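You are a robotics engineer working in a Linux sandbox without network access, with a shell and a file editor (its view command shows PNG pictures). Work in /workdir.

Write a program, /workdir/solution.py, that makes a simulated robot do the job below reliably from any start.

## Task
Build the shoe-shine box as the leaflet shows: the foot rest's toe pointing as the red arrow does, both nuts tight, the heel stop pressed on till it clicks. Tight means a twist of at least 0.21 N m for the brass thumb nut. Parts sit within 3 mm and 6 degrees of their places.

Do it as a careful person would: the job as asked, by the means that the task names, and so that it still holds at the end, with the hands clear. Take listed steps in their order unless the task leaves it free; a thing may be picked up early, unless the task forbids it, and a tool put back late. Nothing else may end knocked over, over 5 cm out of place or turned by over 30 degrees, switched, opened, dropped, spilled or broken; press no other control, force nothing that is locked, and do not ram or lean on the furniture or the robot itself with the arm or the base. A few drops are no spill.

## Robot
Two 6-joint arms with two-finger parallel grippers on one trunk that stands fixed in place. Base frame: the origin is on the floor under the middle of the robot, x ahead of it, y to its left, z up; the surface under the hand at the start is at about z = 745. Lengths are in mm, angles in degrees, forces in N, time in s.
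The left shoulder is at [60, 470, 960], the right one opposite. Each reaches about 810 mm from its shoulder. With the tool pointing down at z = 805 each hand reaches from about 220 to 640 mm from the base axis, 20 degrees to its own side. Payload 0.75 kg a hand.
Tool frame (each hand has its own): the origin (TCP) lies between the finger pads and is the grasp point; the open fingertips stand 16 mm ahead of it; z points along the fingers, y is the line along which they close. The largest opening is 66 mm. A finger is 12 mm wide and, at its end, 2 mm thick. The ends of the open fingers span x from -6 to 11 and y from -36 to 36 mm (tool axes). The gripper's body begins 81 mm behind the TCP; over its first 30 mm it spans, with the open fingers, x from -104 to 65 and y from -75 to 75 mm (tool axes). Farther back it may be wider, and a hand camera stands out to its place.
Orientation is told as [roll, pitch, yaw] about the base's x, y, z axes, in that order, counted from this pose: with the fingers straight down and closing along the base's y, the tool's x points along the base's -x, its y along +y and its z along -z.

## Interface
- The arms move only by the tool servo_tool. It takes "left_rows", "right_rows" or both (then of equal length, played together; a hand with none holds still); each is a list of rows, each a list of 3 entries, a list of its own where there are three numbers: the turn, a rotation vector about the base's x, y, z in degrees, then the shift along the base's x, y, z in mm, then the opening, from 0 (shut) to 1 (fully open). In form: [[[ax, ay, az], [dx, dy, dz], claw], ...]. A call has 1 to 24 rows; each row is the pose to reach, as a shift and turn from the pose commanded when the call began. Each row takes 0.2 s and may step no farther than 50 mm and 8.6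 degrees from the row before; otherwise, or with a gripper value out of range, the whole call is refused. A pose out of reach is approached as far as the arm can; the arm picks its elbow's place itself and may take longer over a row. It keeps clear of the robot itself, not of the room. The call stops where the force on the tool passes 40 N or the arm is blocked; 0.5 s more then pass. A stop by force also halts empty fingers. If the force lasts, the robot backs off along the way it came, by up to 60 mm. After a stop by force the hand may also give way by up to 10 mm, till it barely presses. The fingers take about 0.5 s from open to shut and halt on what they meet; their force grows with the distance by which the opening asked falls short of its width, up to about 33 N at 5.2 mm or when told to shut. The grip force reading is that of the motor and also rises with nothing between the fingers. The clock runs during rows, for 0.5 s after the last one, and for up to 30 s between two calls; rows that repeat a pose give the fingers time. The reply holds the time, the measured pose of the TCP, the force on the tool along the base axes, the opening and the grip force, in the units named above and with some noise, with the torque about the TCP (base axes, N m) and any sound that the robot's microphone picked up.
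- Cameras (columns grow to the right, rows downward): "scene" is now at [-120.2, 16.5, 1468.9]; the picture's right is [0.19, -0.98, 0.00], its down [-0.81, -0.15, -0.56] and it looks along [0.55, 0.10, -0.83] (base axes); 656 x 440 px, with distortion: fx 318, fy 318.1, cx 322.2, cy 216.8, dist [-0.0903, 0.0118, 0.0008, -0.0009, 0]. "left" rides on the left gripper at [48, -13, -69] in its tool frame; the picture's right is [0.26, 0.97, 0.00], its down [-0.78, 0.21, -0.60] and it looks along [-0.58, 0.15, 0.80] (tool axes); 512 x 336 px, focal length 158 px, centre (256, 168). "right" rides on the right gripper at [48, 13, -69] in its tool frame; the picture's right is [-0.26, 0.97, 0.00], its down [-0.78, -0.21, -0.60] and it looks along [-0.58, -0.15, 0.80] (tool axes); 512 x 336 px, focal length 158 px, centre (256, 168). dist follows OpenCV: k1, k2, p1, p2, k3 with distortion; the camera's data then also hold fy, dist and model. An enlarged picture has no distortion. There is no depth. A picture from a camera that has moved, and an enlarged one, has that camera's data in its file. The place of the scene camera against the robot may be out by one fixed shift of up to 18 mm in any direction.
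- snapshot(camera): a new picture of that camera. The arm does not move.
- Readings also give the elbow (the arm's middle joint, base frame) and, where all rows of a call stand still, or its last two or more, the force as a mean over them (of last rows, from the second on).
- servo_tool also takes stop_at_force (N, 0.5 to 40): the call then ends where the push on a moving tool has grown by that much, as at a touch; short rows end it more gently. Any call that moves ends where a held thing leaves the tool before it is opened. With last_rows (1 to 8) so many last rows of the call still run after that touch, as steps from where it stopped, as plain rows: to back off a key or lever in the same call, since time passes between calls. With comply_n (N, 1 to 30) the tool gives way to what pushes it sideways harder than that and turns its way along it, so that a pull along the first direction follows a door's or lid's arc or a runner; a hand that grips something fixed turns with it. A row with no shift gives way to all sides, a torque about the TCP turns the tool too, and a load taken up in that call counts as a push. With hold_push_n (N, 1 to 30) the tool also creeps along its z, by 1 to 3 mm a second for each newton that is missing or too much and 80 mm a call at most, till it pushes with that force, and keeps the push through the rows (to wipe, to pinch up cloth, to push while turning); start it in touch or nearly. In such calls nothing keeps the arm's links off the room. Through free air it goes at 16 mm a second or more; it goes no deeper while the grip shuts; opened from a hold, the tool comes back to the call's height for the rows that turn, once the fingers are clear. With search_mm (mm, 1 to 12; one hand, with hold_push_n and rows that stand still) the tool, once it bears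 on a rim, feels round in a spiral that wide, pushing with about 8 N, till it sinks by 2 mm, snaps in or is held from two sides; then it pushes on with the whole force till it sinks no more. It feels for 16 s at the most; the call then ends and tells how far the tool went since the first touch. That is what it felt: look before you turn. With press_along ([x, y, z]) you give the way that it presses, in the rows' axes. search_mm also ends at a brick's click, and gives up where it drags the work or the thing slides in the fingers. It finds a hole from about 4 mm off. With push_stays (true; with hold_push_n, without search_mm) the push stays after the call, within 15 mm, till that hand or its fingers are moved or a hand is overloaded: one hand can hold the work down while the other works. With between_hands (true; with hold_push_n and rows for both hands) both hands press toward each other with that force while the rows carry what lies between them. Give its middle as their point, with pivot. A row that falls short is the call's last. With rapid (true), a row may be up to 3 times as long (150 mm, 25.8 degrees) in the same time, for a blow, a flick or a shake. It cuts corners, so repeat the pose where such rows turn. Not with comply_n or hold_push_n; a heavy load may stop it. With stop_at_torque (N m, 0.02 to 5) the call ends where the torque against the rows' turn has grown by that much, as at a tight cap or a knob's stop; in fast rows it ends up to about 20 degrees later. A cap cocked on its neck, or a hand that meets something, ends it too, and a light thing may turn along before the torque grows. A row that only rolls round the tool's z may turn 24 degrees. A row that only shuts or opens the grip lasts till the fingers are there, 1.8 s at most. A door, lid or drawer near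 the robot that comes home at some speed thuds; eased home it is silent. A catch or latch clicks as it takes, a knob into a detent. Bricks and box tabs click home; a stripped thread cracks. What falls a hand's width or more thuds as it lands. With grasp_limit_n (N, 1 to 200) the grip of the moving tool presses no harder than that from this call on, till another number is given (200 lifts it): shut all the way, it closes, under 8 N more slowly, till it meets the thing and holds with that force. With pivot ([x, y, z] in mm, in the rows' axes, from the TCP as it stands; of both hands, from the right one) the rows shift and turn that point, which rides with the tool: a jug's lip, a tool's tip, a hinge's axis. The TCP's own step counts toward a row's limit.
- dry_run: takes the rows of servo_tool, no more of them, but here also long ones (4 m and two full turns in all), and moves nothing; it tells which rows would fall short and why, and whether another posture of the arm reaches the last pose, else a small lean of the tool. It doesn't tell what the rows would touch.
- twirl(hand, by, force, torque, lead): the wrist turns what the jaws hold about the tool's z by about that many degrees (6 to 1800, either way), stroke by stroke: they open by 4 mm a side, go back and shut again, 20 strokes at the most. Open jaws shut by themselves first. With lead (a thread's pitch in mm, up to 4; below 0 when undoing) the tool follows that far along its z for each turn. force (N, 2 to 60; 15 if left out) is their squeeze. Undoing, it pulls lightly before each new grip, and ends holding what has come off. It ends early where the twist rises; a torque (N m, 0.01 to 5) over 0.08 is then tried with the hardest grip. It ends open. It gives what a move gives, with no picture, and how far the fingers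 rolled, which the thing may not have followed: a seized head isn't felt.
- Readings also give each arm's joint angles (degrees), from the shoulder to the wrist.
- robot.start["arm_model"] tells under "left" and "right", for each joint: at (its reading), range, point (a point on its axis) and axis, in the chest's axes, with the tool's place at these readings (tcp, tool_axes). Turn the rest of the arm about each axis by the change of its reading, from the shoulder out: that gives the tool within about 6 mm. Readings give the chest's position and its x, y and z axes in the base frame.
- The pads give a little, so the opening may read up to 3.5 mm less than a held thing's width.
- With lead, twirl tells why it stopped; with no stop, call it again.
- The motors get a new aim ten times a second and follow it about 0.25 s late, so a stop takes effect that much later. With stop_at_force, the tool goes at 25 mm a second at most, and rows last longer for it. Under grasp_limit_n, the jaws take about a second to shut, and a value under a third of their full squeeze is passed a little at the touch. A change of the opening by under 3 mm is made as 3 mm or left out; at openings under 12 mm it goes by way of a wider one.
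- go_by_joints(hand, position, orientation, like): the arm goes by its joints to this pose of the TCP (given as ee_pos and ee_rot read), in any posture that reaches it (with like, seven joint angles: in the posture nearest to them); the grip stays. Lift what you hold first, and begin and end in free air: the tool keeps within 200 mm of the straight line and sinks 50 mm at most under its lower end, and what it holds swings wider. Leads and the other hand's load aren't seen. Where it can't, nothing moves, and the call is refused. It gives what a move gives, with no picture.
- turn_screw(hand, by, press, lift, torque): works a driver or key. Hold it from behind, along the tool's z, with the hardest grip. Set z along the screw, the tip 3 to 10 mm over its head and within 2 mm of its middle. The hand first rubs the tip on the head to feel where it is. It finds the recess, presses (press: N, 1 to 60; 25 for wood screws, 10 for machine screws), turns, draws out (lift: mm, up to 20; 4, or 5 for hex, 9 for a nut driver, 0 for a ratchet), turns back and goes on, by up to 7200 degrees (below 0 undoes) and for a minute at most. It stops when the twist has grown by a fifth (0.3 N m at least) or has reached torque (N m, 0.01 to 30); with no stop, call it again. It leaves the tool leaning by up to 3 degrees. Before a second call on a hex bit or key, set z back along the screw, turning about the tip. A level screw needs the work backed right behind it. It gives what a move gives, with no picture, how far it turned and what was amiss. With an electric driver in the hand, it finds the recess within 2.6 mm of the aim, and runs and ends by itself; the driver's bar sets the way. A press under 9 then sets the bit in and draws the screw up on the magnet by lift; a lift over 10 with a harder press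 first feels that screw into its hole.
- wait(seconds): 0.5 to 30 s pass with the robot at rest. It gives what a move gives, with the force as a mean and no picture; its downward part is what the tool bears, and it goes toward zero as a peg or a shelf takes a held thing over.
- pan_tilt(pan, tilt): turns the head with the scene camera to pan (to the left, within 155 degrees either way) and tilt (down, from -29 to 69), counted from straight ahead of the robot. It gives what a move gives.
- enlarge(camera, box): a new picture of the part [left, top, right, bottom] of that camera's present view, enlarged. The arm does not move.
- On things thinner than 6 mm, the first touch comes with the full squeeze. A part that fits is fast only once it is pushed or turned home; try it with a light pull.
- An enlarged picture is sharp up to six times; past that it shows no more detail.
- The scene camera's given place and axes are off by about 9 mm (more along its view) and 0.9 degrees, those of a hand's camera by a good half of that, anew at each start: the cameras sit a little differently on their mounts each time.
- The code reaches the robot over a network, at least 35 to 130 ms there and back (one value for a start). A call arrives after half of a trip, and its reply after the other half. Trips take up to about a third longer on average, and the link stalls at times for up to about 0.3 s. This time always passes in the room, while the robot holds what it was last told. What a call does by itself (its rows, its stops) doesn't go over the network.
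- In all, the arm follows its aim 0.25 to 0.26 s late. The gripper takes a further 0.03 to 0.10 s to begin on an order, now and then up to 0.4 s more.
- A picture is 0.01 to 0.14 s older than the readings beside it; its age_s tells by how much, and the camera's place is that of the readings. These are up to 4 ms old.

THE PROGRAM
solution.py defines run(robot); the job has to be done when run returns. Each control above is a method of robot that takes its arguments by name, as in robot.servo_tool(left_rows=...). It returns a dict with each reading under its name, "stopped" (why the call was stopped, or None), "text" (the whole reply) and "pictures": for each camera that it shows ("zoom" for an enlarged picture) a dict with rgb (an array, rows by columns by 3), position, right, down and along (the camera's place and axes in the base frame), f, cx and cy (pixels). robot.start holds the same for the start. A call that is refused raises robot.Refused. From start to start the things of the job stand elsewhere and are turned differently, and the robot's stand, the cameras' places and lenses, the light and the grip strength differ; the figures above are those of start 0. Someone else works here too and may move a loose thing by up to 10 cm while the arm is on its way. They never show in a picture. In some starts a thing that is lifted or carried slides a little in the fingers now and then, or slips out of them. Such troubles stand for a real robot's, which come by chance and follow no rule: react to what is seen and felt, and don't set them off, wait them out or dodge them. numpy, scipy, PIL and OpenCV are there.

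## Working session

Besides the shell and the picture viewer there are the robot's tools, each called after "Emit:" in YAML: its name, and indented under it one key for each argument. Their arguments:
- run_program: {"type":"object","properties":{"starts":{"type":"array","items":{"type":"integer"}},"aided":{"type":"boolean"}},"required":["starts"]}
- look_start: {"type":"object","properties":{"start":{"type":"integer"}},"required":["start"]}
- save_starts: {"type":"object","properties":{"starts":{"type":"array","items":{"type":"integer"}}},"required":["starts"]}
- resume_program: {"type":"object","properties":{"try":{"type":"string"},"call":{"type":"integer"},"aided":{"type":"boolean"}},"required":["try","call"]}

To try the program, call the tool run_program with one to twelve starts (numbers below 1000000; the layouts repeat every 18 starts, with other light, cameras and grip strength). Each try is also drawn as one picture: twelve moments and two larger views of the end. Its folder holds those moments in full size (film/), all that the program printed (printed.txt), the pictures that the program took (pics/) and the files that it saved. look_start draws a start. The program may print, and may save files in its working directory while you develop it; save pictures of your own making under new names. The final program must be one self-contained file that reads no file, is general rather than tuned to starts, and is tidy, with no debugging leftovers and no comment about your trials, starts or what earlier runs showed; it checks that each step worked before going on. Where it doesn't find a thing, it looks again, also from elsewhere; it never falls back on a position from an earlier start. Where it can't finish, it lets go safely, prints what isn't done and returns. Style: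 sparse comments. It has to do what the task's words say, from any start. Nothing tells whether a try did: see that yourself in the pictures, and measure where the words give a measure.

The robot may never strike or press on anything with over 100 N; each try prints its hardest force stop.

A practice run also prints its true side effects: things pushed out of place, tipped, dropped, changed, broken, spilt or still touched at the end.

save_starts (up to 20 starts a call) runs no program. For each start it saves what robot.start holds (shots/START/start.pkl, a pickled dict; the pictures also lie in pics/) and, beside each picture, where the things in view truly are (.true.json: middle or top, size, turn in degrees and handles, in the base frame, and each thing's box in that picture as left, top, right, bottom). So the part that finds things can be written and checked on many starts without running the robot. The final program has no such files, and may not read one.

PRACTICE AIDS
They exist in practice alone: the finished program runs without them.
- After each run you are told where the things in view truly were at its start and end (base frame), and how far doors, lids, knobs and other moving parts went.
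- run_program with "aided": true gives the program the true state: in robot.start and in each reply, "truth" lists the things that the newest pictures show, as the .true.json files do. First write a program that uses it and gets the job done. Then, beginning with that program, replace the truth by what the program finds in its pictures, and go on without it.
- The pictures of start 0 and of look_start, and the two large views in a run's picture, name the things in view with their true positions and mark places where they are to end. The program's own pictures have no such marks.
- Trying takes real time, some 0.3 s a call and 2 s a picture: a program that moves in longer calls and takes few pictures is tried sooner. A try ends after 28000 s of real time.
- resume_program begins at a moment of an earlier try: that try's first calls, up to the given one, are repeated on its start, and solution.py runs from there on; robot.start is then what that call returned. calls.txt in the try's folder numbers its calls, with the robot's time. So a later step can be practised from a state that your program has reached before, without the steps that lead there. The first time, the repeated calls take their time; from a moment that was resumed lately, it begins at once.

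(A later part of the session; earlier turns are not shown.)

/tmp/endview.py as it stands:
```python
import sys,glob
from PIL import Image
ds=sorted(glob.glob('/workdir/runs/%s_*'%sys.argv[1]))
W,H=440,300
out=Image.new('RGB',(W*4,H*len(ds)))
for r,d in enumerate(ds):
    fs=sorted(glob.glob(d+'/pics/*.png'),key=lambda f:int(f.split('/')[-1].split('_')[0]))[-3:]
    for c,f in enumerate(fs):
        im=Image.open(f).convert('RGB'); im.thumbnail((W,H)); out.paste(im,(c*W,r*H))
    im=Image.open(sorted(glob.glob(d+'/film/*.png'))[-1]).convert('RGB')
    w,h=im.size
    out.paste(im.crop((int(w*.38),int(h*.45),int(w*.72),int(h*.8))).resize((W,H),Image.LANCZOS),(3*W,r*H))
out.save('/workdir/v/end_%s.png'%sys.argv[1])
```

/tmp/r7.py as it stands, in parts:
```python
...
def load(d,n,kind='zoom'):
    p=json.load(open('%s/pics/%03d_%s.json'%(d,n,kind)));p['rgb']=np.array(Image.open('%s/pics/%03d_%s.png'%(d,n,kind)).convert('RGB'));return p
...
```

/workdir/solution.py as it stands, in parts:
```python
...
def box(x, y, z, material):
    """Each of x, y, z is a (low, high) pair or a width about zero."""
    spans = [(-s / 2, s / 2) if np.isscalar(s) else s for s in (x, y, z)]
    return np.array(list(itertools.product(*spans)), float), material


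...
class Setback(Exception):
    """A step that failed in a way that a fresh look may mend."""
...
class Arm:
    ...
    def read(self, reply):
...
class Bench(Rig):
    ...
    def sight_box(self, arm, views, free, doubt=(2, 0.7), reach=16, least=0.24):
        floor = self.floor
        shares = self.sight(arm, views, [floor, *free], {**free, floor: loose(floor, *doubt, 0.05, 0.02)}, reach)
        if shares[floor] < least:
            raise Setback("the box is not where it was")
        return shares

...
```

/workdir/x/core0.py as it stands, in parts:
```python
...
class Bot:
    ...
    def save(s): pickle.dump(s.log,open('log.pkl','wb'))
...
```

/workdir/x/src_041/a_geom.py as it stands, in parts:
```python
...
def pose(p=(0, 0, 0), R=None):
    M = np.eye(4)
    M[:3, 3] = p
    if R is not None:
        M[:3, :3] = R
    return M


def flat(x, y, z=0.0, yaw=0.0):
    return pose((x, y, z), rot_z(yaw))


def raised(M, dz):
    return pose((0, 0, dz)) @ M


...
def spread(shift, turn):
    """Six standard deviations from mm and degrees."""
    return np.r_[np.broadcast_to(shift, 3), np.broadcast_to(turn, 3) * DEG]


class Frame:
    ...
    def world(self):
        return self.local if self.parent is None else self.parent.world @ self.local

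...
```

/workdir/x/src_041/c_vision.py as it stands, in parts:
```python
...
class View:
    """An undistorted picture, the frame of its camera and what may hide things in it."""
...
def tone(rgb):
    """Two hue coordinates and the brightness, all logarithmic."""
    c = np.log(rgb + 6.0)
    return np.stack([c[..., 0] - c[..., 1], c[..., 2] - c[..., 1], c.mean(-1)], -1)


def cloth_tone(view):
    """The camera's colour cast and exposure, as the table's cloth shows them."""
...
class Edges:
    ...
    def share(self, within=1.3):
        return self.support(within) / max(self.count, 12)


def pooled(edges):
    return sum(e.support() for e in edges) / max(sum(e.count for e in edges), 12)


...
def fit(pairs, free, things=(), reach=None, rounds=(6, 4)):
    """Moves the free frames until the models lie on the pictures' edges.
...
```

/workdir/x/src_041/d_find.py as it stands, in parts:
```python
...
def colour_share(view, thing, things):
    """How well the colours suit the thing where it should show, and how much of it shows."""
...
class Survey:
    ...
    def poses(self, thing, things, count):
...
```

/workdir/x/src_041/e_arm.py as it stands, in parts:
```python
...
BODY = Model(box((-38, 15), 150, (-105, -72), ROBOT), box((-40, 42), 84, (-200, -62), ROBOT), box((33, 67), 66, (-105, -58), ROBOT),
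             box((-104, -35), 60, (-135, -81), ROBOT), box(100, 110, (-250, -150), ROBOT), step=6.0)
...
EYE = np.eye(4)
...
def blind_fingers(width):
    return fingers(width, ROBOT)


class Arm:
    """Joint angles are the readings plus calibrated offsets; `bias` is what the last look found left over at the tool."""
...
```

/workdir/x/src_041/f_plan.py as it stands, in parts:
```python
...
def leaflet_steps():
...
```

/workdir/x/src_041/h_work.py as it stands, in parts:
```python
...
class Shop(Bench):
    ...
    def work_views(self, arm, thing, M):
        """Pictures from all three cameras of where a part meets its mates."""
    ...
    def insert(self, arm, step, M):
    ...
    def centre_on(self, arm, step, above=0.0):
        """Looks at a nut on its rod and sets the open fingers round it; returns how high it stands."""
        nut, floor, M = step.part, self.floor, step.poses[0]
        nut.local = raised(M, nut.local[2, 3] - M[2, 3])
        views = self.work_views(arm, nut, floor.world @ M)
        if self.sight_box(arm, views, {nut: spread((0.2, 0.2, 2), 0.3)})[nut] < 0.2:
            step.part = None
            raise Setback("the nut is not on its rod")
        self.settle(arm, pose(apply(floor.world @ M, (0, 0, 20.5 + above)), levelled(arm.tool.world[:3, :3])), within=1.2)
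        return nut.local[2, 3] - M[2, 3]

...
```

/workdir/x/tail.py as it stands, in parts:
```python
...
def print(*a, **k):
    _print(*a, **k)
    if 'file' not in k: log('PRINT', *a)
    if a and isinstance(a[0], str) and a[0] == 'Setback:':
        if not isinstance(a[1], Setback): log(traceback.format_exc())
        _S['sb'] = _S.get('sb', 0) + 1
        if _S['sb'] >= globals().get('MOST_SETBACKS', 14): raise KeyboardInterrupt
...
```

View /workdir/v/sheet1.png

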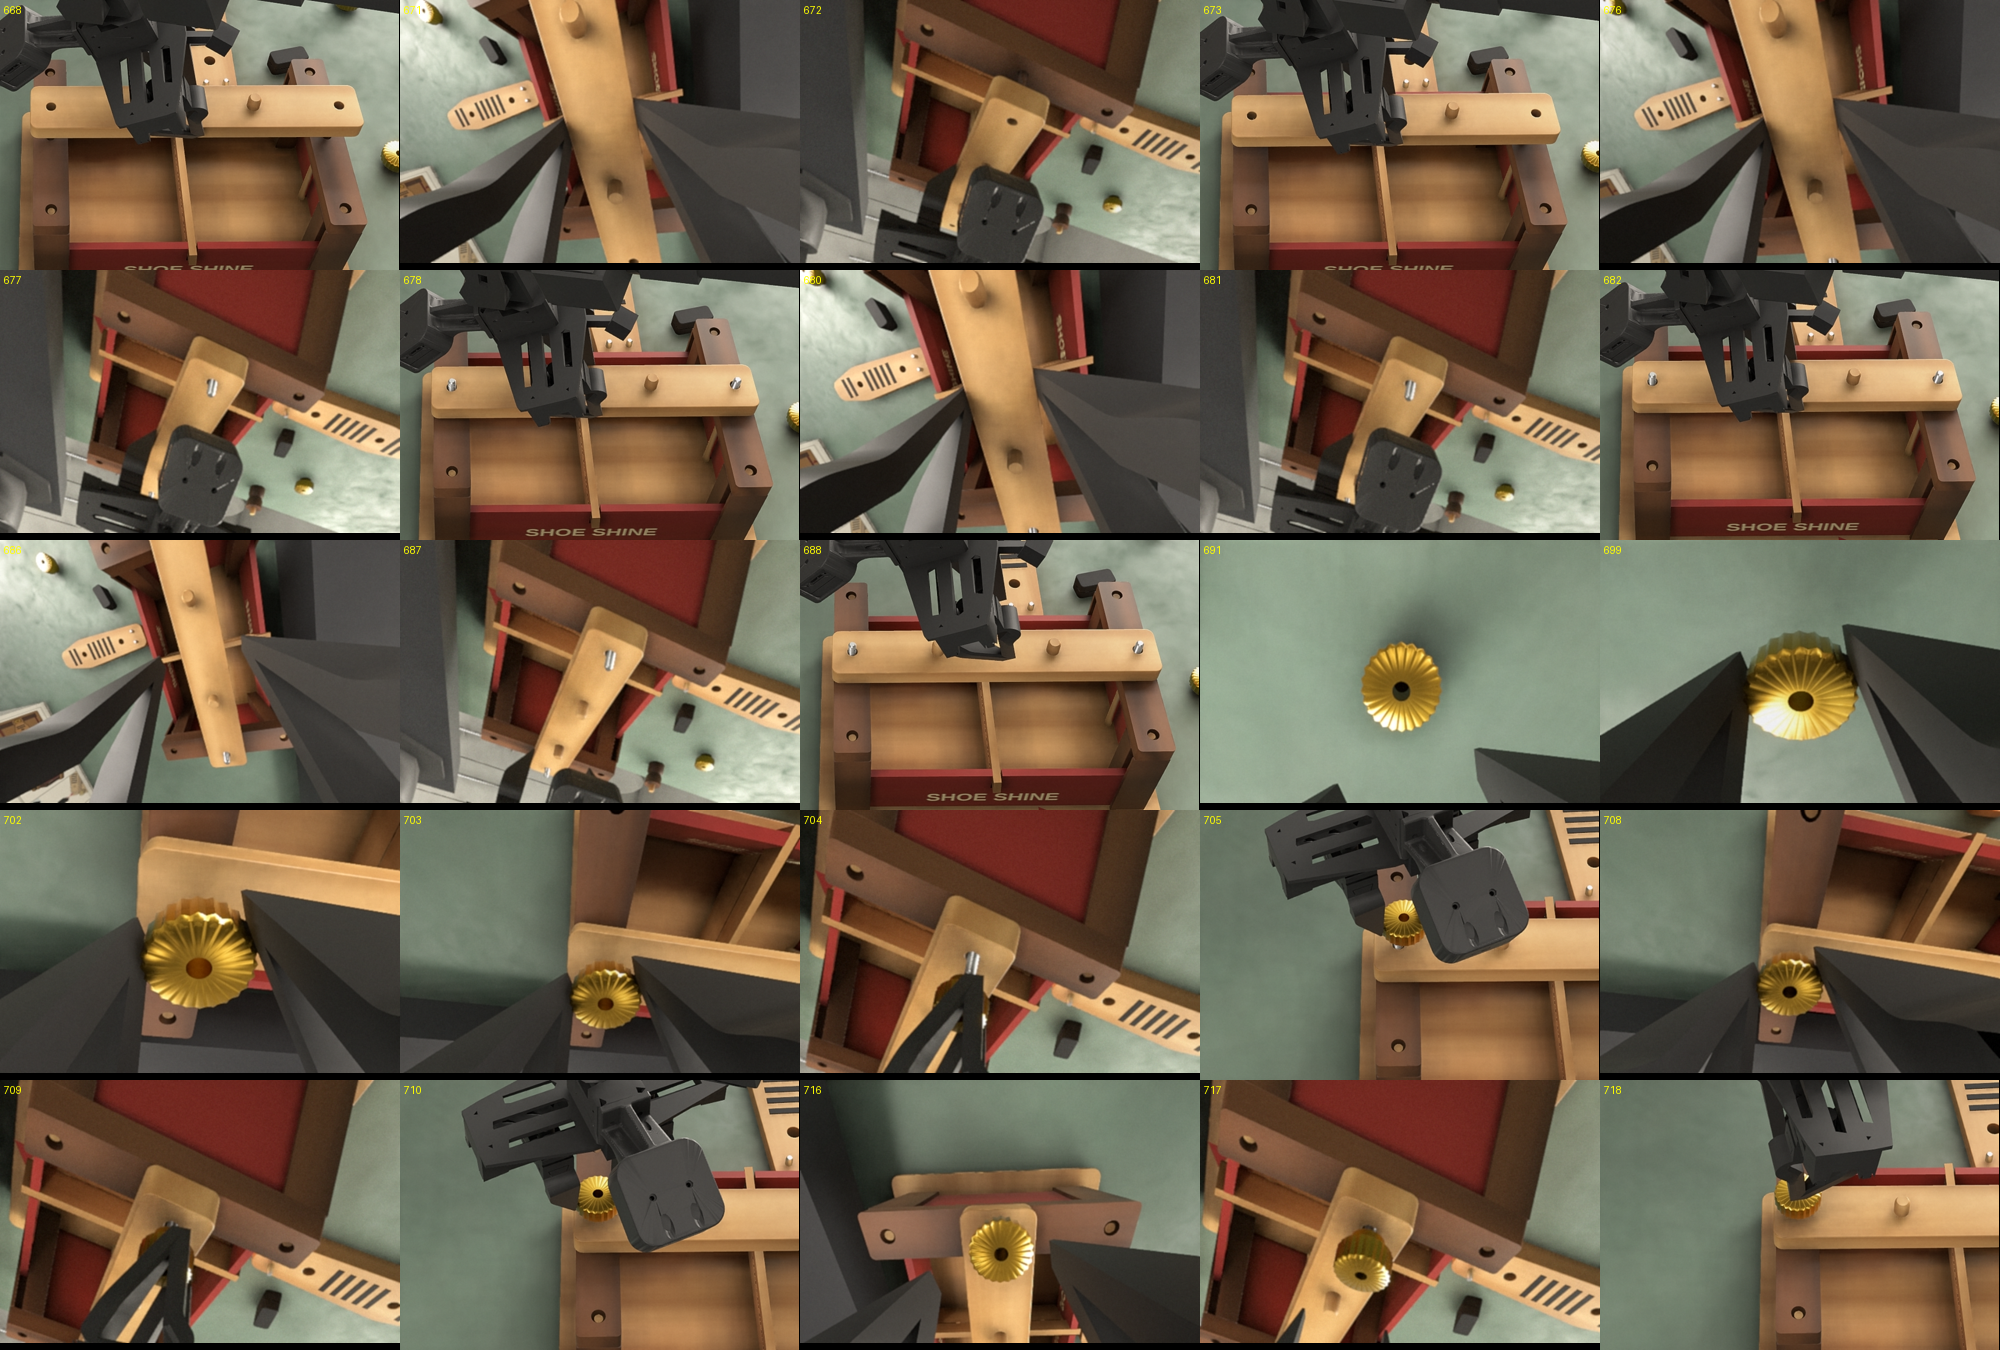

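View /workdir/v/sheet.png

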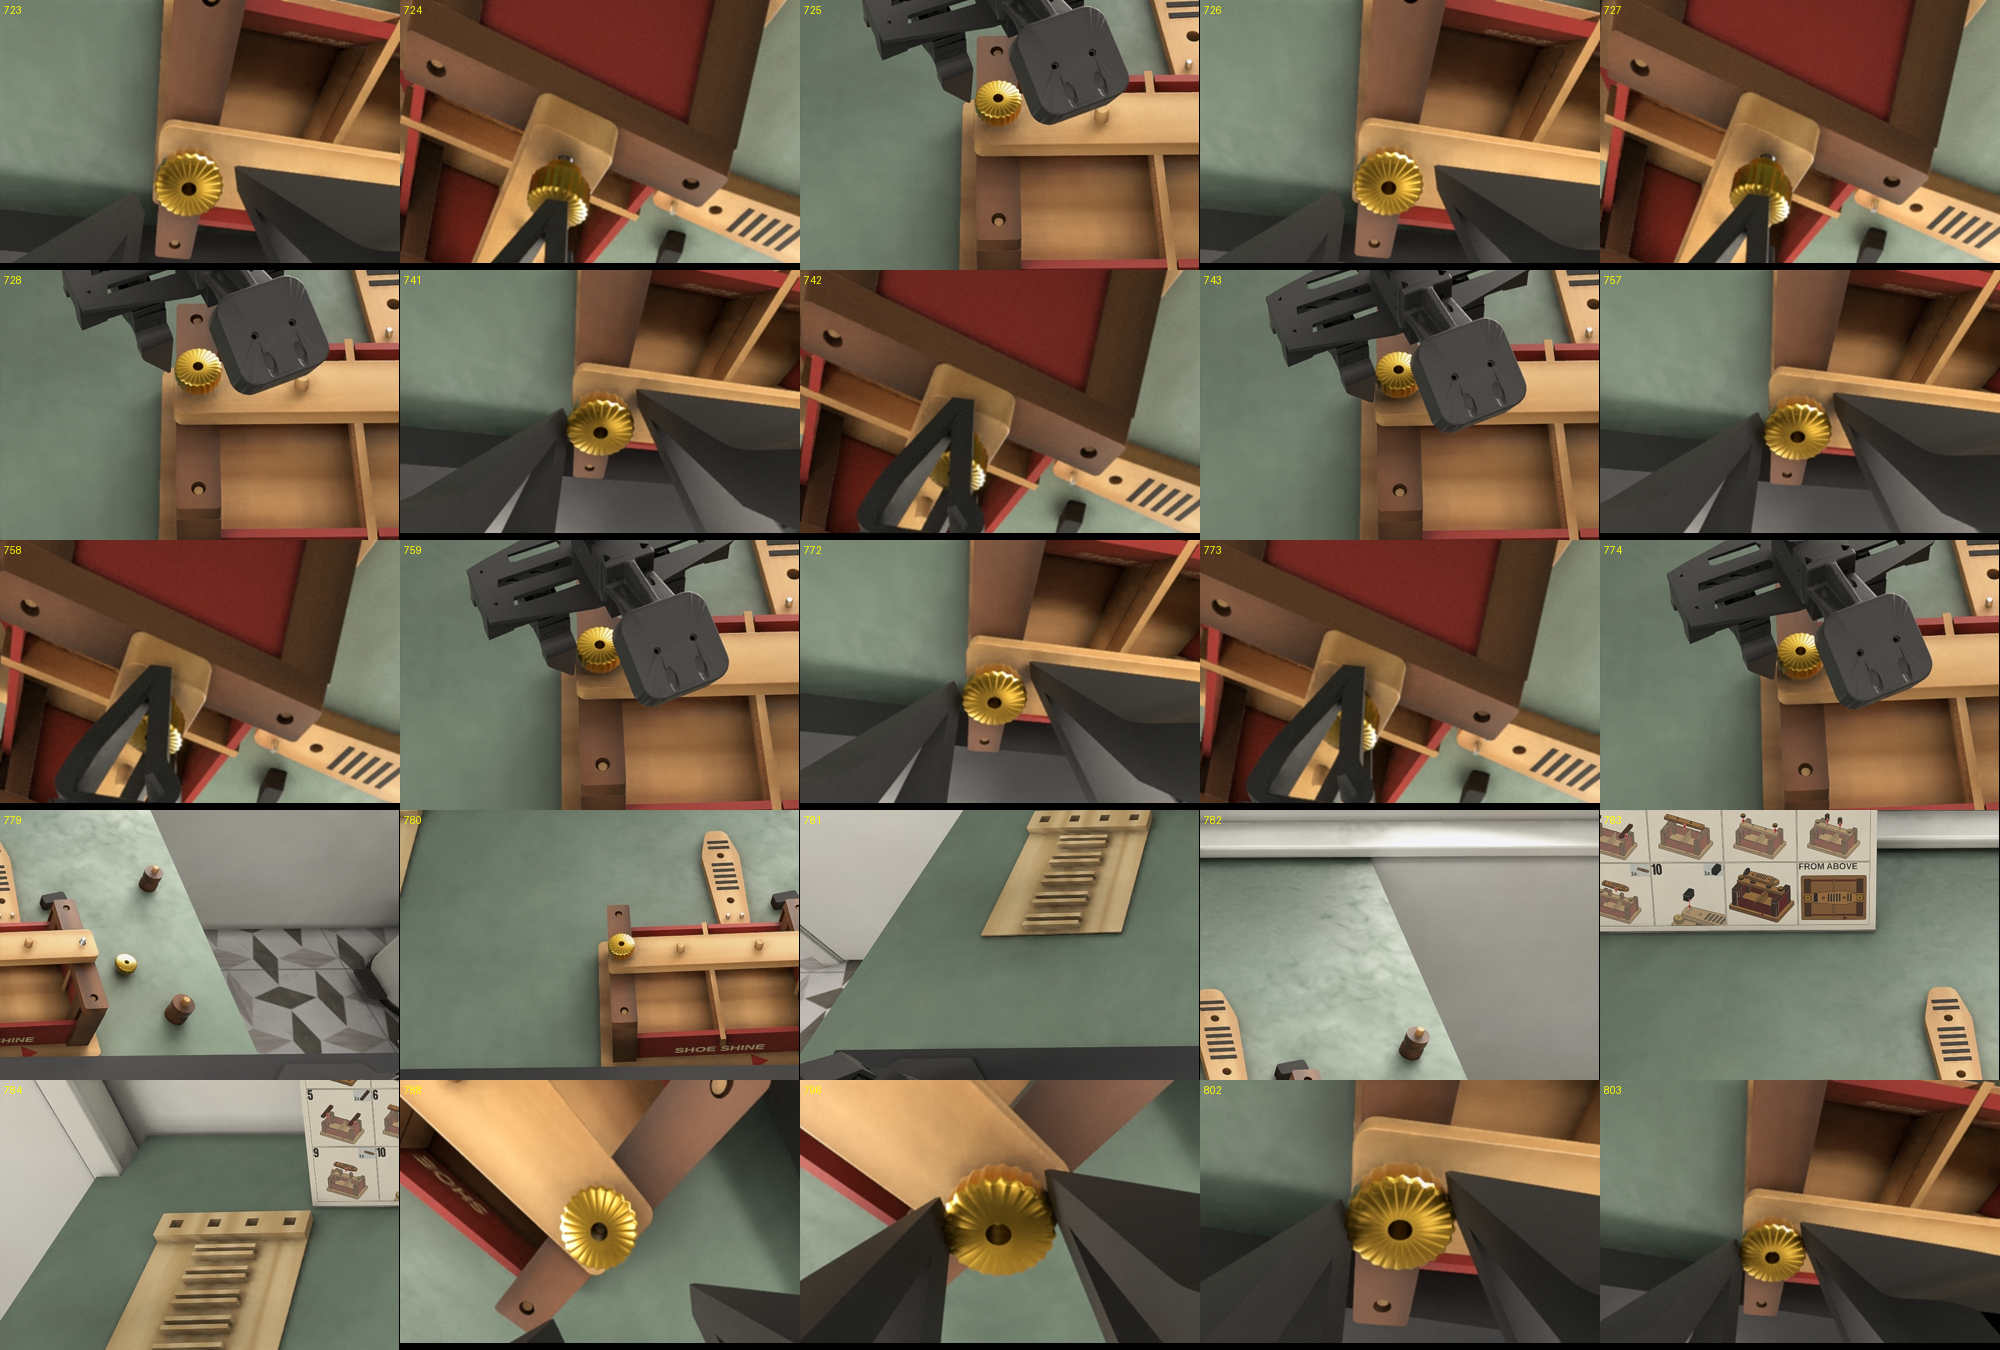

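```bash
cat > /tmp/r9.py <<'E'
import sys,glob;sys.path.insert(0,'/tmp')
from r7 import *
d='/workdir/runs/041_start3009'
def tone_of(ns):
    out=[]
    for n in ns:
        p=load(d,n);t=tone(View(p,None).rgb).reshape(-1,3)[::37];t=t[t[:,2]>np.median(t[:,2])-0.6]
        out.append(np.median(t[t[:,0]<np.percentile(t[:,0],10)+0.08],axis=0)-[0,0,4.78])
    return np.median(out,axis=0)
def cam(p): return pose(p['position'],Rotation.from_matrix(np.c_[p['right'],p['down'],p['along']]).as_matrix())
fs=sorted(int(f.split('/')[-1].split('_')[0]) for f in glob.glob(d+'/pics/*_zoom.png'))
early=[n for n in fs if 24<n<58][:12]
cl=[np.median([cloth_tone(View(load(d,n),Frame(cam(load(d,n))))) for n in ns],axis=0) for ns in(early[6:],early[:6],[780,781])]
print(early,cl)
floor=Frame(flat(298,-110,745,-np.pi/2),kind='floor');steps=leaflet_steps()
T=[floor]+[Frame(s.poses[0],floor,kind=s.kind) for g in steps[:6] for s in g]
st=[s for s in steps[6] if (floor.world@s.poses[0])[1,3]>-100][0];M=st.poses[0]
nut=Frame(raised(M,5.7),floor,kind='nut')
last=[None]*3
for ns,h0 in (((723,724,725),5.7),((726,727,728),None),((741,742,743),None),((757,758,759),None),((772,773,774),None)):
    h=h0 or nut.local[2,3]-M[2,3]
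    nut.local=raised(M,h);views=[]
    for k,n in enumerate(ns):
        p=load(d,n);C=cam(p);fr=Frame(C if last[k] is None else last[k]@C)
        bl=[Frame(inv(Arm('right').mount),fr,blind_fingers(39))] if k==0 else []
        v=View(p,fr,cl[k],bl);views.append(v)
        if k==0: tool=bl[0]
        else: v.blockers=[Frame(EYE,tool,blind_fingers(39)),Frame(EYE,tool,BODY)]
        if last[k] is None:
            best=None;rng=np.random.default_rng(0)
            for tr in range(14):
                fr.local=pose(rng.normal(0,9,3)*(tr>0))@C
                for sp,re_ in((spread(12,3),70),(spread(4,1),25),(spread(2,.4),10)): e,_=fit([(v,t) for t in T+[nut]],{fr:sp},T+[nut],re_,(6,))
                if best is None or pooled(e)>best[0]: best=pooled(e),fr.local
                if best[0]>.62: break
            fr.local=best[1]
        for sp,re_ in((spread(4,1),35),(spread(2,.4),12)): e,_=fit([(v,t) for t in T],{fr:sp},T+[nut],re_,(5,))
        last[k]=fr.local@inv(C);print('   cam',k,round(pooled(e),2),end='')
    e,_=fit([(v,nut) for v in views],{nut:spread((.2,.2,2),.3)},T+[nut],16)
    print('\n',ns,'h %.1f'%(nut.local[2,3]-M[2,3]),'share %.2f'%pooled(e),[(round(x.share(),2),x.count) for x in e],'colour',np.round([colour_share(v,nut,T) for v in views],2).tolist(),flush=True)
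    found=nut.local
    for hh in (0,2,4,6):
        nut.local=raised(M,hh);e,_=fit([(v,nut) for v in views],{nut:spread((.2,.2,2),.3)},T+[nut],16);print('     from',hh,'-> %.1f share %.2f'%(nut.local[2,3]-M[2,3],pooled(e)),end='')
    nut.local=raised(M@flat(0,0),0)@pose(inv(M)[:3,:3]@(M[:3,3]*[-2,0,0]/2.5));print('  elsewhere colour',np.round([colour_share(v,nut,T) for v in views],2).tolist())
    nut.local=found
E
cd /tmp; export OMP_NUM_THREADS=1 OPENBLAS_NUM_THREADS=1; time timeout 150 python3 r9.py; grep -n -A8 '"nut"' /workdir/src/b_parts.py | head -12; sed -n 100,206p /workdir/src/c_vision.py
```

```text
[27, 29, 32, 35, 37, 40, 45, 48, 50, 53, 55] [array([-0.1032877 , -0.15304112,  0.00153896]), array([-0.10325646, -0.16779137,  0.04617187]), array([-0.1141789 , -0.15105033, -0.01175526])]
   cam 0 0.35   cam 1 0.44   cam 2 0.44
 (723, 724, 725) h 5.9 share 0.55 [(np.float64(0.59), 235), (np.float64(0.43), 90), (np.float64(0.58), 50)] colour [[0.91, 1.0], [0.77, 0.59], [0.87, 0.21]]
     from 0 -> 5.9 share 0.55     from 2 -> 5.9 share 0.55     from 4 -> 5.9 share 0.55     from 6 -> 5.9 share 0.55  elsewhere colour [[0.0, 0.2], [0.0, 0.0], [0.06, 0.69]]
   cam 0 0.35   cam 1 0.45   cam 2 0.43
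 (726, 727, 728) h 6.0 share 0.53 [(np.float64(0.56), 237), (np.float64(0.42), 85), (np.float64(0.57), 48)] colour [[0.91, 1.0], [0.75, 0.6], [0.87, 0.21]]
38:    "nut": Model(lathe(0, 0, [(9.5, 0), (9.5, 6)], BRASS), lathe(0, 0, [(14.7, 6), (14.7, 15), (13.7, 16)], BRASS),
39-                 disc(0, 0, 6.4, 16, HOLE)),
40-    "pillar": Model(lathe(0, 0, [(14, 0), (14, 11), (11, 16.6)], WALNUT), lathe(0, 0, [(11, 16.6), (14, 22), (14, 34)], WALNUT),
41-                    peg(0, 0, 10, 34, 45)),
42-    "foot rest": Model(slab(SOLE + [(x, -y) for x, y in SOLE], 0, 13, PINE), *[disc(45 * a, 0, 10.5, 13, HOLE) for a in SIGNS],
43-                       *[lathe(-77, 10 * a, [(2.5, 13), (2.5, 22)], STEEL, 16) for a in SIGNS],
44-                       *[box((x - 3, x + 3), 33.4, (12.9, 13.02), STEEL) for x in (-22.3, -10.3, 1.7, 13.7, 25.7, 61.7, 73.7)]),
45-    "heel stop": Model(slab(rounded(17.8, 37.6, 4.5), 0, 16.5, BLACK)),
46-    "rack": Model(box((-115, 178), 224, (0, 6), BIRCH), box((127, 178), 224, (6, 21), BIRCH),
--
50:KIT = {"bridge": 1, "foot rest": 1, "rail": 2, "post": 4, "pillar": 2, "nut": 2, "heel stop": 1}
51-HALF_TURNS = [flat(0, 0), flat(0, 0, 0, np.pi)]
        keep = np.diff(np.cumsum(length) // max(3.0, length.sum() / (3 * most)), prepend=0) > 0
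        if not keep.any():
            return
        p, uv, along = p[keep], uv[keep], unit(step[keep])
        across = along[:, ::-1] * [1, -1]
        things = [thing] + [t for t in things if t is not thing]
        depth, material, normal = view.trace(np.vstack([uv, uv - 2.5 * across, uv + 2.5 * across]), things, subject=thing)
        material, normal = material.reshape(3, -1)[1:], normal.reshape(3, -1, 3)[1:]
        keep = (depth[:len(uv)] > norm(p, axis=1) - 0.4) & (material != ROBOT).all(0)
        keep &= (material[0] != material[1]) | ((normal[0] * normal[1]).sum(1) < 0.8)
        keep = np.nonzero(keep)[0]
        keep = keep[::len(keep) // most + 1]
        self.count = len(keep)
        if self.count:
            self.p, self.uv, self.across = p[keep], uv[keep], across[keep]
            self.material, self.normal = material[:, keep], normal[:, keep]
            self.search(along[keep])

    def search(self, along):
        view, offsets = self.view, np.arange(-self.reach - 3, self.reach + 4)
        grid = self.uv[:, None] + offsets[:, None] * self.across[:, None]
        rgb = sum(view.colours(grid + s * along[:, None]) for s in (-2, 0, 2)) / 3
        slope = norm(rgb[:, 2:] - rgb[:, :-2], axis=2)
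        lo, mid, hi = slope[:, 1:-3], slope[:, 2:-2], slope[:, 3:-1]
        before, after = rgb[:, :-6], rgb[:, 6:]
        contrast = norm(after - before, axis=2) / (0.06 * np.minimum(before, after).mean(2) + 7)
        score = ((mid >= lo) & (mid > hi) & view.holds(grid[:, 3:-3], 2)) * contrast ** 3 / (1 + contrast ** 3)
        score *= np.minimum(mid / (0.25 * norm(after - before, axis=2) + 1e-6), 1) ** 2
        for side, rgb in enumerate((before, after)):
            material = self.material[side][:, None]
            floor = np.where(material == CLOTH, 0.3, 0.1)
            score *= floor + (1 - floor) * likeness(view, rgb, material)
        rise = self.normal[1, :, 2] - self.normal[0, :, 2]
        lit = (self.material[0] == self.material[1]) & (abs(rise) > 0.7)
        score[lit[:, None] & ((after - before).sum(2) * rise[:, None] < 0)] *= 0.2
        best, rows = np.argsort(-score, axis=1)[:, :4], np.arange(self.count)[:, None]
        self.weight = score[rows, best]
        self.offset = best - self.reach + np.clip(0.5 * (hi - lo) / np.maximum(2 * mid - lo - hi, 1e-6), -0.5, 0.5)[rows, best]

    def jacobian(self, frames):
        view, p = self.view, self.p
        camera = view.frame.world
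        pull = np.c_[self.across, -(self.across * p[:, :2]).sum(1) / p[:, 2]] * (view.f / p[:, 2:])
        columns = []
        for frame in frames:
            sign = (frame in self.thing.chain()) - (frame in view.frame.chain())
            M = inv(frame.world) @ camera
            force = sign * pull @ M[:3, :3].T
            columns += [force, np.cross(apply(M, p), force)]
        return np.hstack(columns)

    def support(self, within=1.3):
        """Number of points that have their edge where the model puts it."""
        return (self.weight * np.exp(-0.5 * (self.offset / within) ** 2)).max(1).sum() if self.count else 0.0

    def share(self, within=1.3):
        return self.support(within) / max(self.count, 12)


def pooled(edges):
    return sum(e.support() for e in edges) / max(sum(e.count for e in edges), 12)


def settle(J, offset, weight, info, pull, x, widths):
    """Robust least squares, narrowing in on the edge candidates."""
    for width in widths:
        w = weight * np.exp(-0.5 * ((offset - (J @ x)[:, None]) / width) ** 2)
        total = w.sum(1)
        trust = total / (total + 0.1) / max(width, 2.0) ** 2
        H = (J.T * trust) @ J + info
        x = np.linalg.solve(H, J.T @ (trust * (w * offset).sum(1) / (total + 1e-9)) + pull)
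    return x, H, np.log1p(w.max(1) / 0.1).sum()


def fit(pairs, free, things=(), reach=None, rounds=(6, 4)):
    """Moves the free frames until the models lie on the pictures' edges.

    pairs: (view, thing); free: frame -> six standard deviations or a covariance, in its own axes.
    Returns the edges of each pair and the covariance of the frames.
    """
    frames = list(free)
    prior = [frame.local for frame in frames]
    cov = block_diag(*[np.diag(s ** 2) if s.ndim == 1 else s for s in free.values()]) + 1e-12 * np.eye(6 * len(frames))
    H = info = inv(cov)
    for k, span in enumerate(((reach,) if reach else ()) + rounds):
        edges = [e for e in (Edges(view, thing, things, span) for view, thing in pairs) if e.count]
        if not edges:
            break
        J = np.vstack([e.jacobian(frames) for e in edges])
        offset, weight = np.vstack([e.offset for e in edges]), np.vstack([e.weight for e in edges])
        away = np.concatenate([untwist(inv(M) @ frame.local) for M, frame in zip(prior, frames)])
        starts, widths = [np.zeros(len(info))], [2.5, 2, 1.5, 1.2, 1.2]
        if reach and k == 0:
            trials = np.random.default_rng(0).standard_normal((1500, len(info))) @ np.linalg.cholesky(cov).T
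            some = slice(None, None, len(J) // 250 + 1)
            width = max(reach / 9, 2.0)
            miss = (offset[some] - (trials @ J[some].T)[..., None]).astype(np.float32) / width
            votes = (weight[some].astype(np.float32) / (1 + miss * miss) ** 2).max(2).sum(1)
            starts += list(trials[np.argsort(-votes)[:7]])
            widths = [width * 1.3, width, width, width * 0.7, 2.5, 2, 2, 1.5]
        results = [settle(J, offset, weight, info, -info @ away, x, widths) for x in starts]
        x, H, _ = max(results, key=lambda r: r[2] - 3 * (r[0] + away) @ info @ (r[0] + away))
        for frame, v in zip(frames, x.reshape(-1, 6)):
            frame.local = frame.local @ twist(v)
    return [Edges(view, thing, things, 4) for view, thing in pairs], inv(H)


real	2m30.030s
user	1m52.300s
sys	0m0.412s
```

```bash
cd /tmp; sed -i 's/for tr in range(14)/for tr in range(2)/; s/for hh in (0,2,4,6)/for hh in (0,4)/; s/(((723,724,725),5.7),((726,727,728),None),((741,742,743),None),((757,758,759),None),((772,773,774),None))/eval(sys.argv[1])/' r9.py; export OMP_NUM_THREADS=1 OPENBLAS_NUM_THREADS=1; timeout 120 python3 r9.py "(((741,742,743),4.3),((757,758,759),None))" > b0.txt 2>&1 & timeout 120 python3 r9.py "(((772,773,774),1.5),)" > b1.txt 2>&1; wait; cat b0.txt b1.txt
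```

```text
[27, 29, 32, 35, 37, 40, 45, 48, 50, 53, 55] [array([-0.1032877 , -0.15304112,  0.00153896]), array([-0.10325646, -0.16779137,  0.04617187]), array([-0.1141789 , -0.15105033, -0.01175526])]
   cam 0 0.32   cam 1 0.43   cam 2 0.37
 (741, 742, 743) h 5.0 share 0.45 [(np.float64(0.5), 193), (np.float64(0.26), 48), (0.0, 0)] colour [[0.91, 1.0], [0.56, 0.25], [0.0, 0.0]]
     from 0 -> 5.0 share 0.45     from 4 -> 5.0 share 0.45  elsewhere colour [[0.0, 0.0], [0.0, 0.0], [0.05, 0.79]]
   cam 0 0.33   cam 1 0.43   cam 2 0.38
 (757, 758, 759) h 3.6 share 0.47 [(np.float64(0.5), 202), (np.float64(0.34), 52), (0.0, 0)] colour [[0.9, 1.0], [0.5, 0.28], [0.0, 0.0]]
     from 0 -> 3.6 share 0.46     from 4 -> 3.6 share 0.46  elsewhere colour [[0.0, 0.0], [0.0, 0.0], [0.05, 0.77]]
[27, 29, 32, 35, 37, 40, 45, 48, 50, 53, 55] [array([-0.1032877 , -0.15304112,  0.00153896]), array([-0.10325646, -0.16779137,  0.04617187]), array([-0.1141789 , -0.15105033, -0.01175526])]
   cam 0 0.32   cam 1 0.48   cam 2 0.38
 (772, 773, 774) h 2.1 share 0.46 [(np.float64(0.5), 204), (np.float64(0.33), 62), (0.0, 0)] colour [[0.91, 1.0], [0.48, 0.34], [0.0, 0.0]]
     from 0 -> 2.1 share 0.46     from 4 -> 2.1 share 0.46  elsewhere colour [[0.0, 0.0], [0.0, 0.0], [0.06, 0.72]]
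```

```bash
cd /workdir; grep -l "not on its rod" runs/*/printed.txt; python3 - <<'E'
p='src/h_work.py';s=open(p).read()
old='''        nut.local = raised(M, nut.local[2, 3] - M[2, 3])
        views = self.work_views(arm, nut, floor.world @ M)
        if self.sight_box(arm, views, {nut: spread((0.2, 0.2, 2), 0.3)})[nut] < 0.2:
            step.part = None
            raise Setback("the nut is not on its rod")
'''
new='''        height = nut.local[2, 3] - M[2, 3]
        nut.local = raised(M, height)
        views = self.work_views(arm, nut, floor.world @ M)
        if self.sight_box(arm, views, {nut: spread((0.2, 0.2, 2), 0.3)})[nut] < 0.2:
            nut.local = raised(M, height)
            self.looks[nut] += 1
            # A nut that has run down is on its thread; taking it up would lift the box.
            if height > 5.2 and self.looks[nut] > 1:
                step.part = None
            raise Setback("the nut is not seen on its rod")
'''
assert s.count(old)==1
open(p,'w').write(s.replace(old,new))
E
cat src/*.py > solution.py; diff solution.py runs/041_start3009/solution.py; tail -n +121 x/mock.py
cat > /tmp/inj.py <<'E'
import sys;sys.path.insert(0,'/workdir')
import solution as S
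bad=eval(sys.argv.pop(1));n=[0];sb=S.Shop.sight_box
def fake(self,arm,views,free,*a,**k):
    r=sb(self,arm,views,free,*a,**k)
    if sys._getframe(1).f_code.co_name=='centre_on':
        n[0]+=1;nut=next(iter(free));print('look',n[0],'h %.1f'%(nut.local[2,3]-133),'share %.2f'%r[nut],'INJECTED' if n[0] in bad else '',flush=True)
        if n[0] in bad: r[nut]=0.1
    return r
S.Shop.sight_box=fake
pk=S.Shop.pick
def pick(self,arm,thing,g): print('pick',thing.kind,'from box' if thing.parent is self.floor else '',flush=True);return pk(self,arm,thing,g)
S.Shop.pick=pick
exec(compile(open('/workdir/x/mock.py').read(),'mock','exec'))
E
cd /tmp; export OMP_NUM_THREADS=1 OPENBLAS_NUM_THREADS=1; timeout 560 python3 inj.py "(5,6,7)" 2 > i0.txt 2>&1 & timeout 560 python3 inj.py "(1,2,15)" 3 > i1.txt 2>&1; wait; cat i0.txt; echo ------; cat i1.txt
```

```text
runs/031_start1023/printed.txt
runs/041_start3009/printed.txt
2135,2136c2135
<         height = nut.local[2, 3] - M[2, 3]
<         nut.local = raised(M, height)
---
>         nut.local = raised(M, nut.local[2, 3] - M[2, 3])
2139,2144c2138,2139
<             nut.local = raised(M, height)
<             self.looks[nut] += 1
<             # A nut that has run down is on its thread; taking it up would lift the box.
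<             if height > 5.2 and self.looks[nut] > 1:
<                 step.part = None
<             raise Setback("the nut is not seen on its rod")
---
>             step.part = None
>             raise Setback("the nut is not on its rod")
k=int(sys.argv[1]);d='/tmp/mock%d'%k+os.environ.get('TAG','');shutil.rmtree(d,True);os.makedirs(d);os.chdir(d);S.DUMP=False;m=Mock(k,[o.split(':') for o in sys.argv[2:]]);t0=time.time();S.run(m)
print('mock',k,'in box:',sum(t.parent is m.floor for t in m.T),'%.0fs'%(time.time()-t0))
pick post 
pick post 
pick post 
pick post 
pick post 
pick post 
pick side wall 
pick side wall 
pick end wall 
pick end wall 
pick divider 
pick bridge 
pick pillar 
pick rail 
pick rail 
pick bridge 
pick nut 
look 1 h 5.6 share 0.77 
look 2 h 5.6 share 0.79 
look 3 h 4.2 share 0.82 
look 4 h 2.5 share 0.82 
look 5 h 1.1 share 0.83 INJECTED
Setback: the nut is not seen on its rod
look 6 h 1.0 share 0.80 INJECTED
Setback: the nut is not seen on its rod
look 7 h 1.0 share 0.80 INJECTED
Setback: the nut is not seen on its rod
look 8 h 1.0 share 0.80 
------
pick nut 
pick post 
pick post 
pick post 
pick post 
pick post 
pick post 
pick post 
pick post 
pick side wall 
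pick side wall 
pick end wall 
pick end wall 
pick divider 
pick pillar 
pick nut 
pick rail 
pick rail 
pick bridge 
pick nut 
```

```bash
cd /workdir; python3 /tmp/endview.py 040; python3 /tmp/endview.py 041; python3 -c "
from PIL import Image
a,b=Image.open('v/end_040.png'),Image.open('v/end_041.png');o=Image.new('RGB',(1760,600))
for r,im in enumerate((a,b)):
    for k in range(4): o.paste(im.crop((1320,300*k,1760,300*k+300)),(440*k,300*r))
o.save('v/ends.png')"; ls -d runs/040* runs/041*
```

```text
runs/040_start3004
runs/040_start3005
runs/040_start3006
runs/040_start3007
runs/041_start3008
runs/041_start3009
runs/041_start3010
runs/041_start3025
```

View /workdir/v/ends.png

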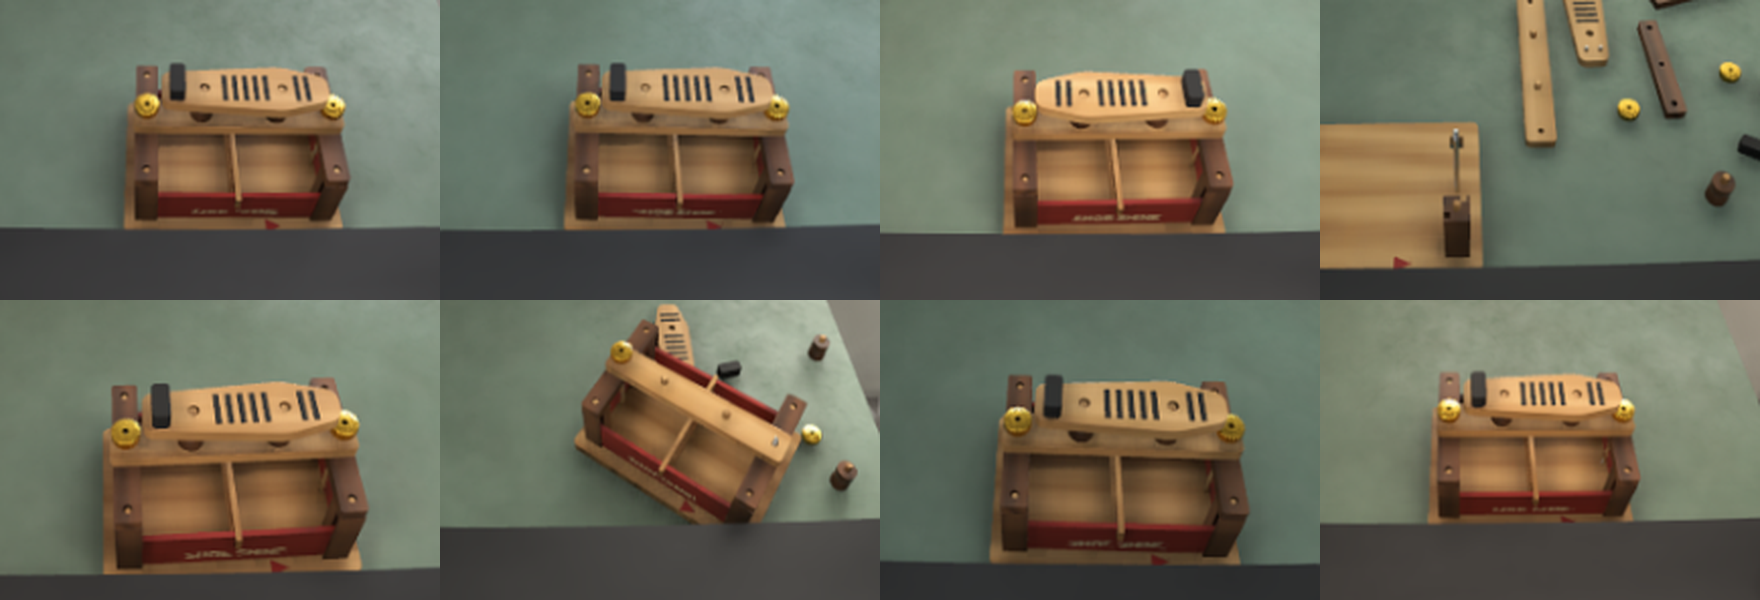

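```bash
cd /tmp; export OMP_NUM_THREADS=1 OPENBLAS_NUM_THREADS=1; (timeout 1300 python3 inj.py "(5,6,7)" 2 > i0.txt 2>&1 &) ; (timeout 1300 python3 inj.py "(1,2,15)" 0 > i1.txt 2>&1 &) ; cd /workdir; grep -n -B3 -A8 "not on its rod" runs/031_start1023/printed.txt | cut -c1-250 | head -40; ls runs/031_start1023 | head; grep -n -B14 -A14 "not on its rod" runs/031_start1023/log.txt | cut -c1-330 | head -70
```

```text
1:Setback: the nut is not on its rod
2-Setback: the heel stop is not where it was
3-Setback: the heel stop is not where it was
4-Setback: the heel stop is not where it was
5-Setback: no heel stop can be taken
6-Setback: no heel stop can be taken
7-Setback: no heel stop can be taken
8-Setback: no heel stop can be taken
9-Setback: no heel stop can be taken
calls.txt
ck
dump
film
film.png
log.txt
moves.pkl
ov
pics
printed.txt
943- 854    fit#471 floo:0.66/91 divi:0.40/155 side:0.26/95 side:0.52/67 brid:0.39/256 rail:0.78/176 post:0.47/64 | T[3.6 6.2 5.6 0.4 -0.4 -0.0]
944- 854    fit#472 floo:0.59/277 divi:0.41/412 side:0.31/344 side:0.49/375 brid:0.39/769 rail:0.74/45 rail:0.65/548 post:0.19/34 post:0.39/91 post:0.34/146 post:0.48/205 nut:0.49/448 | T[0.5 -0.4 1.3 -0.0 0.2 -0.1] nut[-0.2 0.5 -0.0 -0.1 -0.1 -0.0] floo[-0.0 -0.1 0.0 0.0 0.0 -0.0]
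945- 855      mv miss [-0.05  0.81  2.41] [ 0.18 -0.06  0.16] F [-0.8  0.6  0.4] w 39.1
946- 856      mv miss [-0.06  0.08 -0.21] [0.01 0.1  0.12] F [-0.1  0.8  1.3] w 39.1
947- 856    -> 6.14
948- 858     roll r 280 twist 0.04 F [1.1 2.2 7.7] [0.7 0.7 0.7] w 28.3 (115.8 0.9 136.2 y-166.8 t0.2)
949- 861     roll r -279 twist -0.04 F [ 1.2  3.5 -0.4] [0.8 0.5 0.2] w 39.4 (113.3 -4.0 135.8 y112.3 t0.1)
950- 863   STOPPED servo_tool stopped in row 16 (right hand): the torque grew by the amount asked; the commanded pose is now the measured one
951- 863     roll r 280 twist -0.11 F [-0.6 -1.2  0. ] [-0.5  0.1  0.3] w 27.3 (109.6 3.8 134.6 y-57.8 t0.3)
952- 866     roll r -169 twist -0.15 F [-3.6  0.4  4. ] [-0.3 -0.1  0.4] w 39.4 (117.0 10.3 134.6 y113.0 t1.1)
953- 866   centre_on R nut t1568 c446
954- 869    fit#473 divi:0.46/117 side:0.37/178 side:0.59/116 brid:0.44/135 rail:0.57/208 post:0.16/76 post:0.40/90 post:0.50/174 | T[2.2 13.5 -0.9 1.1 -0.4 0.8]
955- 869    fit#474 floo:0.71/60 divi:0.37/150 side:0.51/77 brid:0.44/124 rail:0.77/147 post:0.44/51 | T[-7.2 -0.7 8.4 0.4 0.6 1.4]
956- 869    fit#475 floo:0.64/204 divi:0.38/410 side:0.36/188 side:0.30/394 brid:0.39/504 rail:0.60/501 post:0.20/76 post:0.41/72 post:0.36/94 post:0.46/192 nut:0.14/287 | T[3.2 0.4 1.0 0.1 -0.1 1.4] nut[0.2 0.2 -0.6 -0.1 0.1 -0.0] floo[-0.2 0.6 0.0 0.0 -0.0 0.2]
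957: 869  PRINT Setback: the nut is not on its rod
958- 869  recover t1568 c452
959- 869   resurvey t1568 c452
960- 869    park L t1568 c452
961- 871    park R t1582 c452
962- 873     reset R t1592 c452
963- 880    fit#476 floo:0.62/87 divi:0.27/107 side:0.26/274 side:0.52/164 brid:0.47/188 rail:0.76/179 rail:0.75/154 post:0.61/38 post:0.44/50 post:0.43/104 nut:0.56/115 nut:0.54/115 | floo[-2.1 6.2 1.1 0.1 0.1 1.4]
964- 880    fit#477 rack:0.53/265 | rack[-2.3 -2.5 0.1 0.0 0.1 -0.0]
965- 880    fit#478 foot:0.57/222 | foot[3.5 -0.3 0.1 -0.0 -0.0 -0.5]
966- 880    fit#479 pill:0.68/91 | pill[-0.2 0.0 -0.0 0.0 0.0 -0.7]
967- 880    fit#480 pill:0.72/96 | pill[0.1 -0.0 -0.0 0.0 0.0 0.8]
968- 880    fit#481 heel:0.79/68 | heel[-2.9 -2.0 0.0 0.0 -0.0 0.4]
969- 880    search t1593 c459
970- 882  CK
971- 882  approach R nut(293.5 1.1 884.4 y91.9 t0.2) g(0.0 0.0 19.5 y0.0 t0.0) t1605 c463
```

```bash
for i in $(seq 56); do pgrep -f inj.py >/dev/null || break; sleep 10; done; tail -n 22 /tmp/i0.txt; echo -----; tail -n 22 /tmp/i1.txt
```

```text
pick pillar 
pick rail 
pick rail 
pick bridge 
pick nut 
look 1 h 5.6 share 0.77 
look 2 h 5.6 share 0.79 
look 3 h 4.2 share 0.82 
look 4 h 2.5 share 0.82 
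look 5 h 1.1 share 0.83 INJECTED
Setback: the nut is not seen on its rod
look 6 h 1.0 share 0.80 INJECTED
Setback: the nut is not seen on its rod
look 7 h 1.0 share 0.80 INJECTED
Setback: the nut is not seen on its rod
look 8 h 1.0 share 0.80 
look 9 h 1.0 share 0.80 
look 10 h 0.0 share 0.82 
pick nut 
pick nut 
look 11 h 5.8 share 0.80 
look 12 h 5.8 share 0.80 
-----
pick end wall 
pick end wall 
pick divider 
pick bridge 
pick nut 
pick rail 
pick rail 
pick bridge 
pick nut 
look 1 h 5.6 share 0.78 INJECTED
Setback: the nut is not seen on its rod
look 2 h 5.6 share 0.78 INJECTED
Setback: the nut is not seen on its rod
pick nut from box
look 3 h 4.9 share 0.79 
look 4 h 4.8 share 0.77 
look 5 h 3.3 share 0.81 
look 6 h 1.7 share 0.83 
look 7 h 0.2 share 0.82 
look 8 h -0.1 share 0.82 
pick nut 
look 9 h 5.8 share 0.82 
```

```bash
for i in $(seq 50); do pgrep -f "python.*inj.py" >/dev/null || break; sleep 10; done; tail -n 18 /tmp/i0.txt; echo -----; tail -n 20 /tmp/i1.txt; cd /workdir; cat src/*.py | cmp - solution.py && echo same; awk 'length>140' solution.py | wc -l; grep -n -E "pickle|RESUME|truth|imwrite|[^_]open\(" solution.py; grep -n "#" solution.py | grep -v -- "-----"
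```

```text
Setback: the nut is not seen on its rod
look 8 h 1.0 share 0.80 
look 9 h 1.0 share 0.80 
look 10 h 0.0 share 0.82 
pick nut 
pick nut 
look 11 h 5.8 share 0.80 
look 12 h 5.8 share 0.80 
look 13 h 4.0 share 0.77 
look 14 h 2.5 share 0.77 
look 15 h 1.0 share 0.78 
look 16 h -0.0 share 0.79 
pick pillar 
pick pillar 
pick foot rest 
pick heel stop 
The box is built.
mock 2 in box: 18 846s
-----
pick nut from box
look 3 h 4.9 share 0.79 
look 4 h 4.8 share 0.77 
look 5 h 3.3 share 0.81 
look 6 h 1.7 share 0.83 
look 7 h 0.2 share 0.82 
look 8 h -0.1 share 0.82 
pick nut 
look 9 h 5.8 share 0.82 
look 10 h 5.9 share 0.82 
look 11 h 4.2 share 0.77 
look 12 h 2.6 share 0.75 
look 13 h 1.0 share 0.78 
look 14 h 0.0 share 0.78 
pick pillar 
pick pillar 
pick foot rest 
pick heel stop 
The box is built.
mock 0 in box: 18 838s
same
0
257:# Per material: mean tone, its scatter, and how the hues go with each other and with brightness.
868:        # Per joint: what the gravity model leaves over and a factor on the friction band, with their covariance.
2141:            # A nut that has run down is on its thread; taking it up would lift the box.
```

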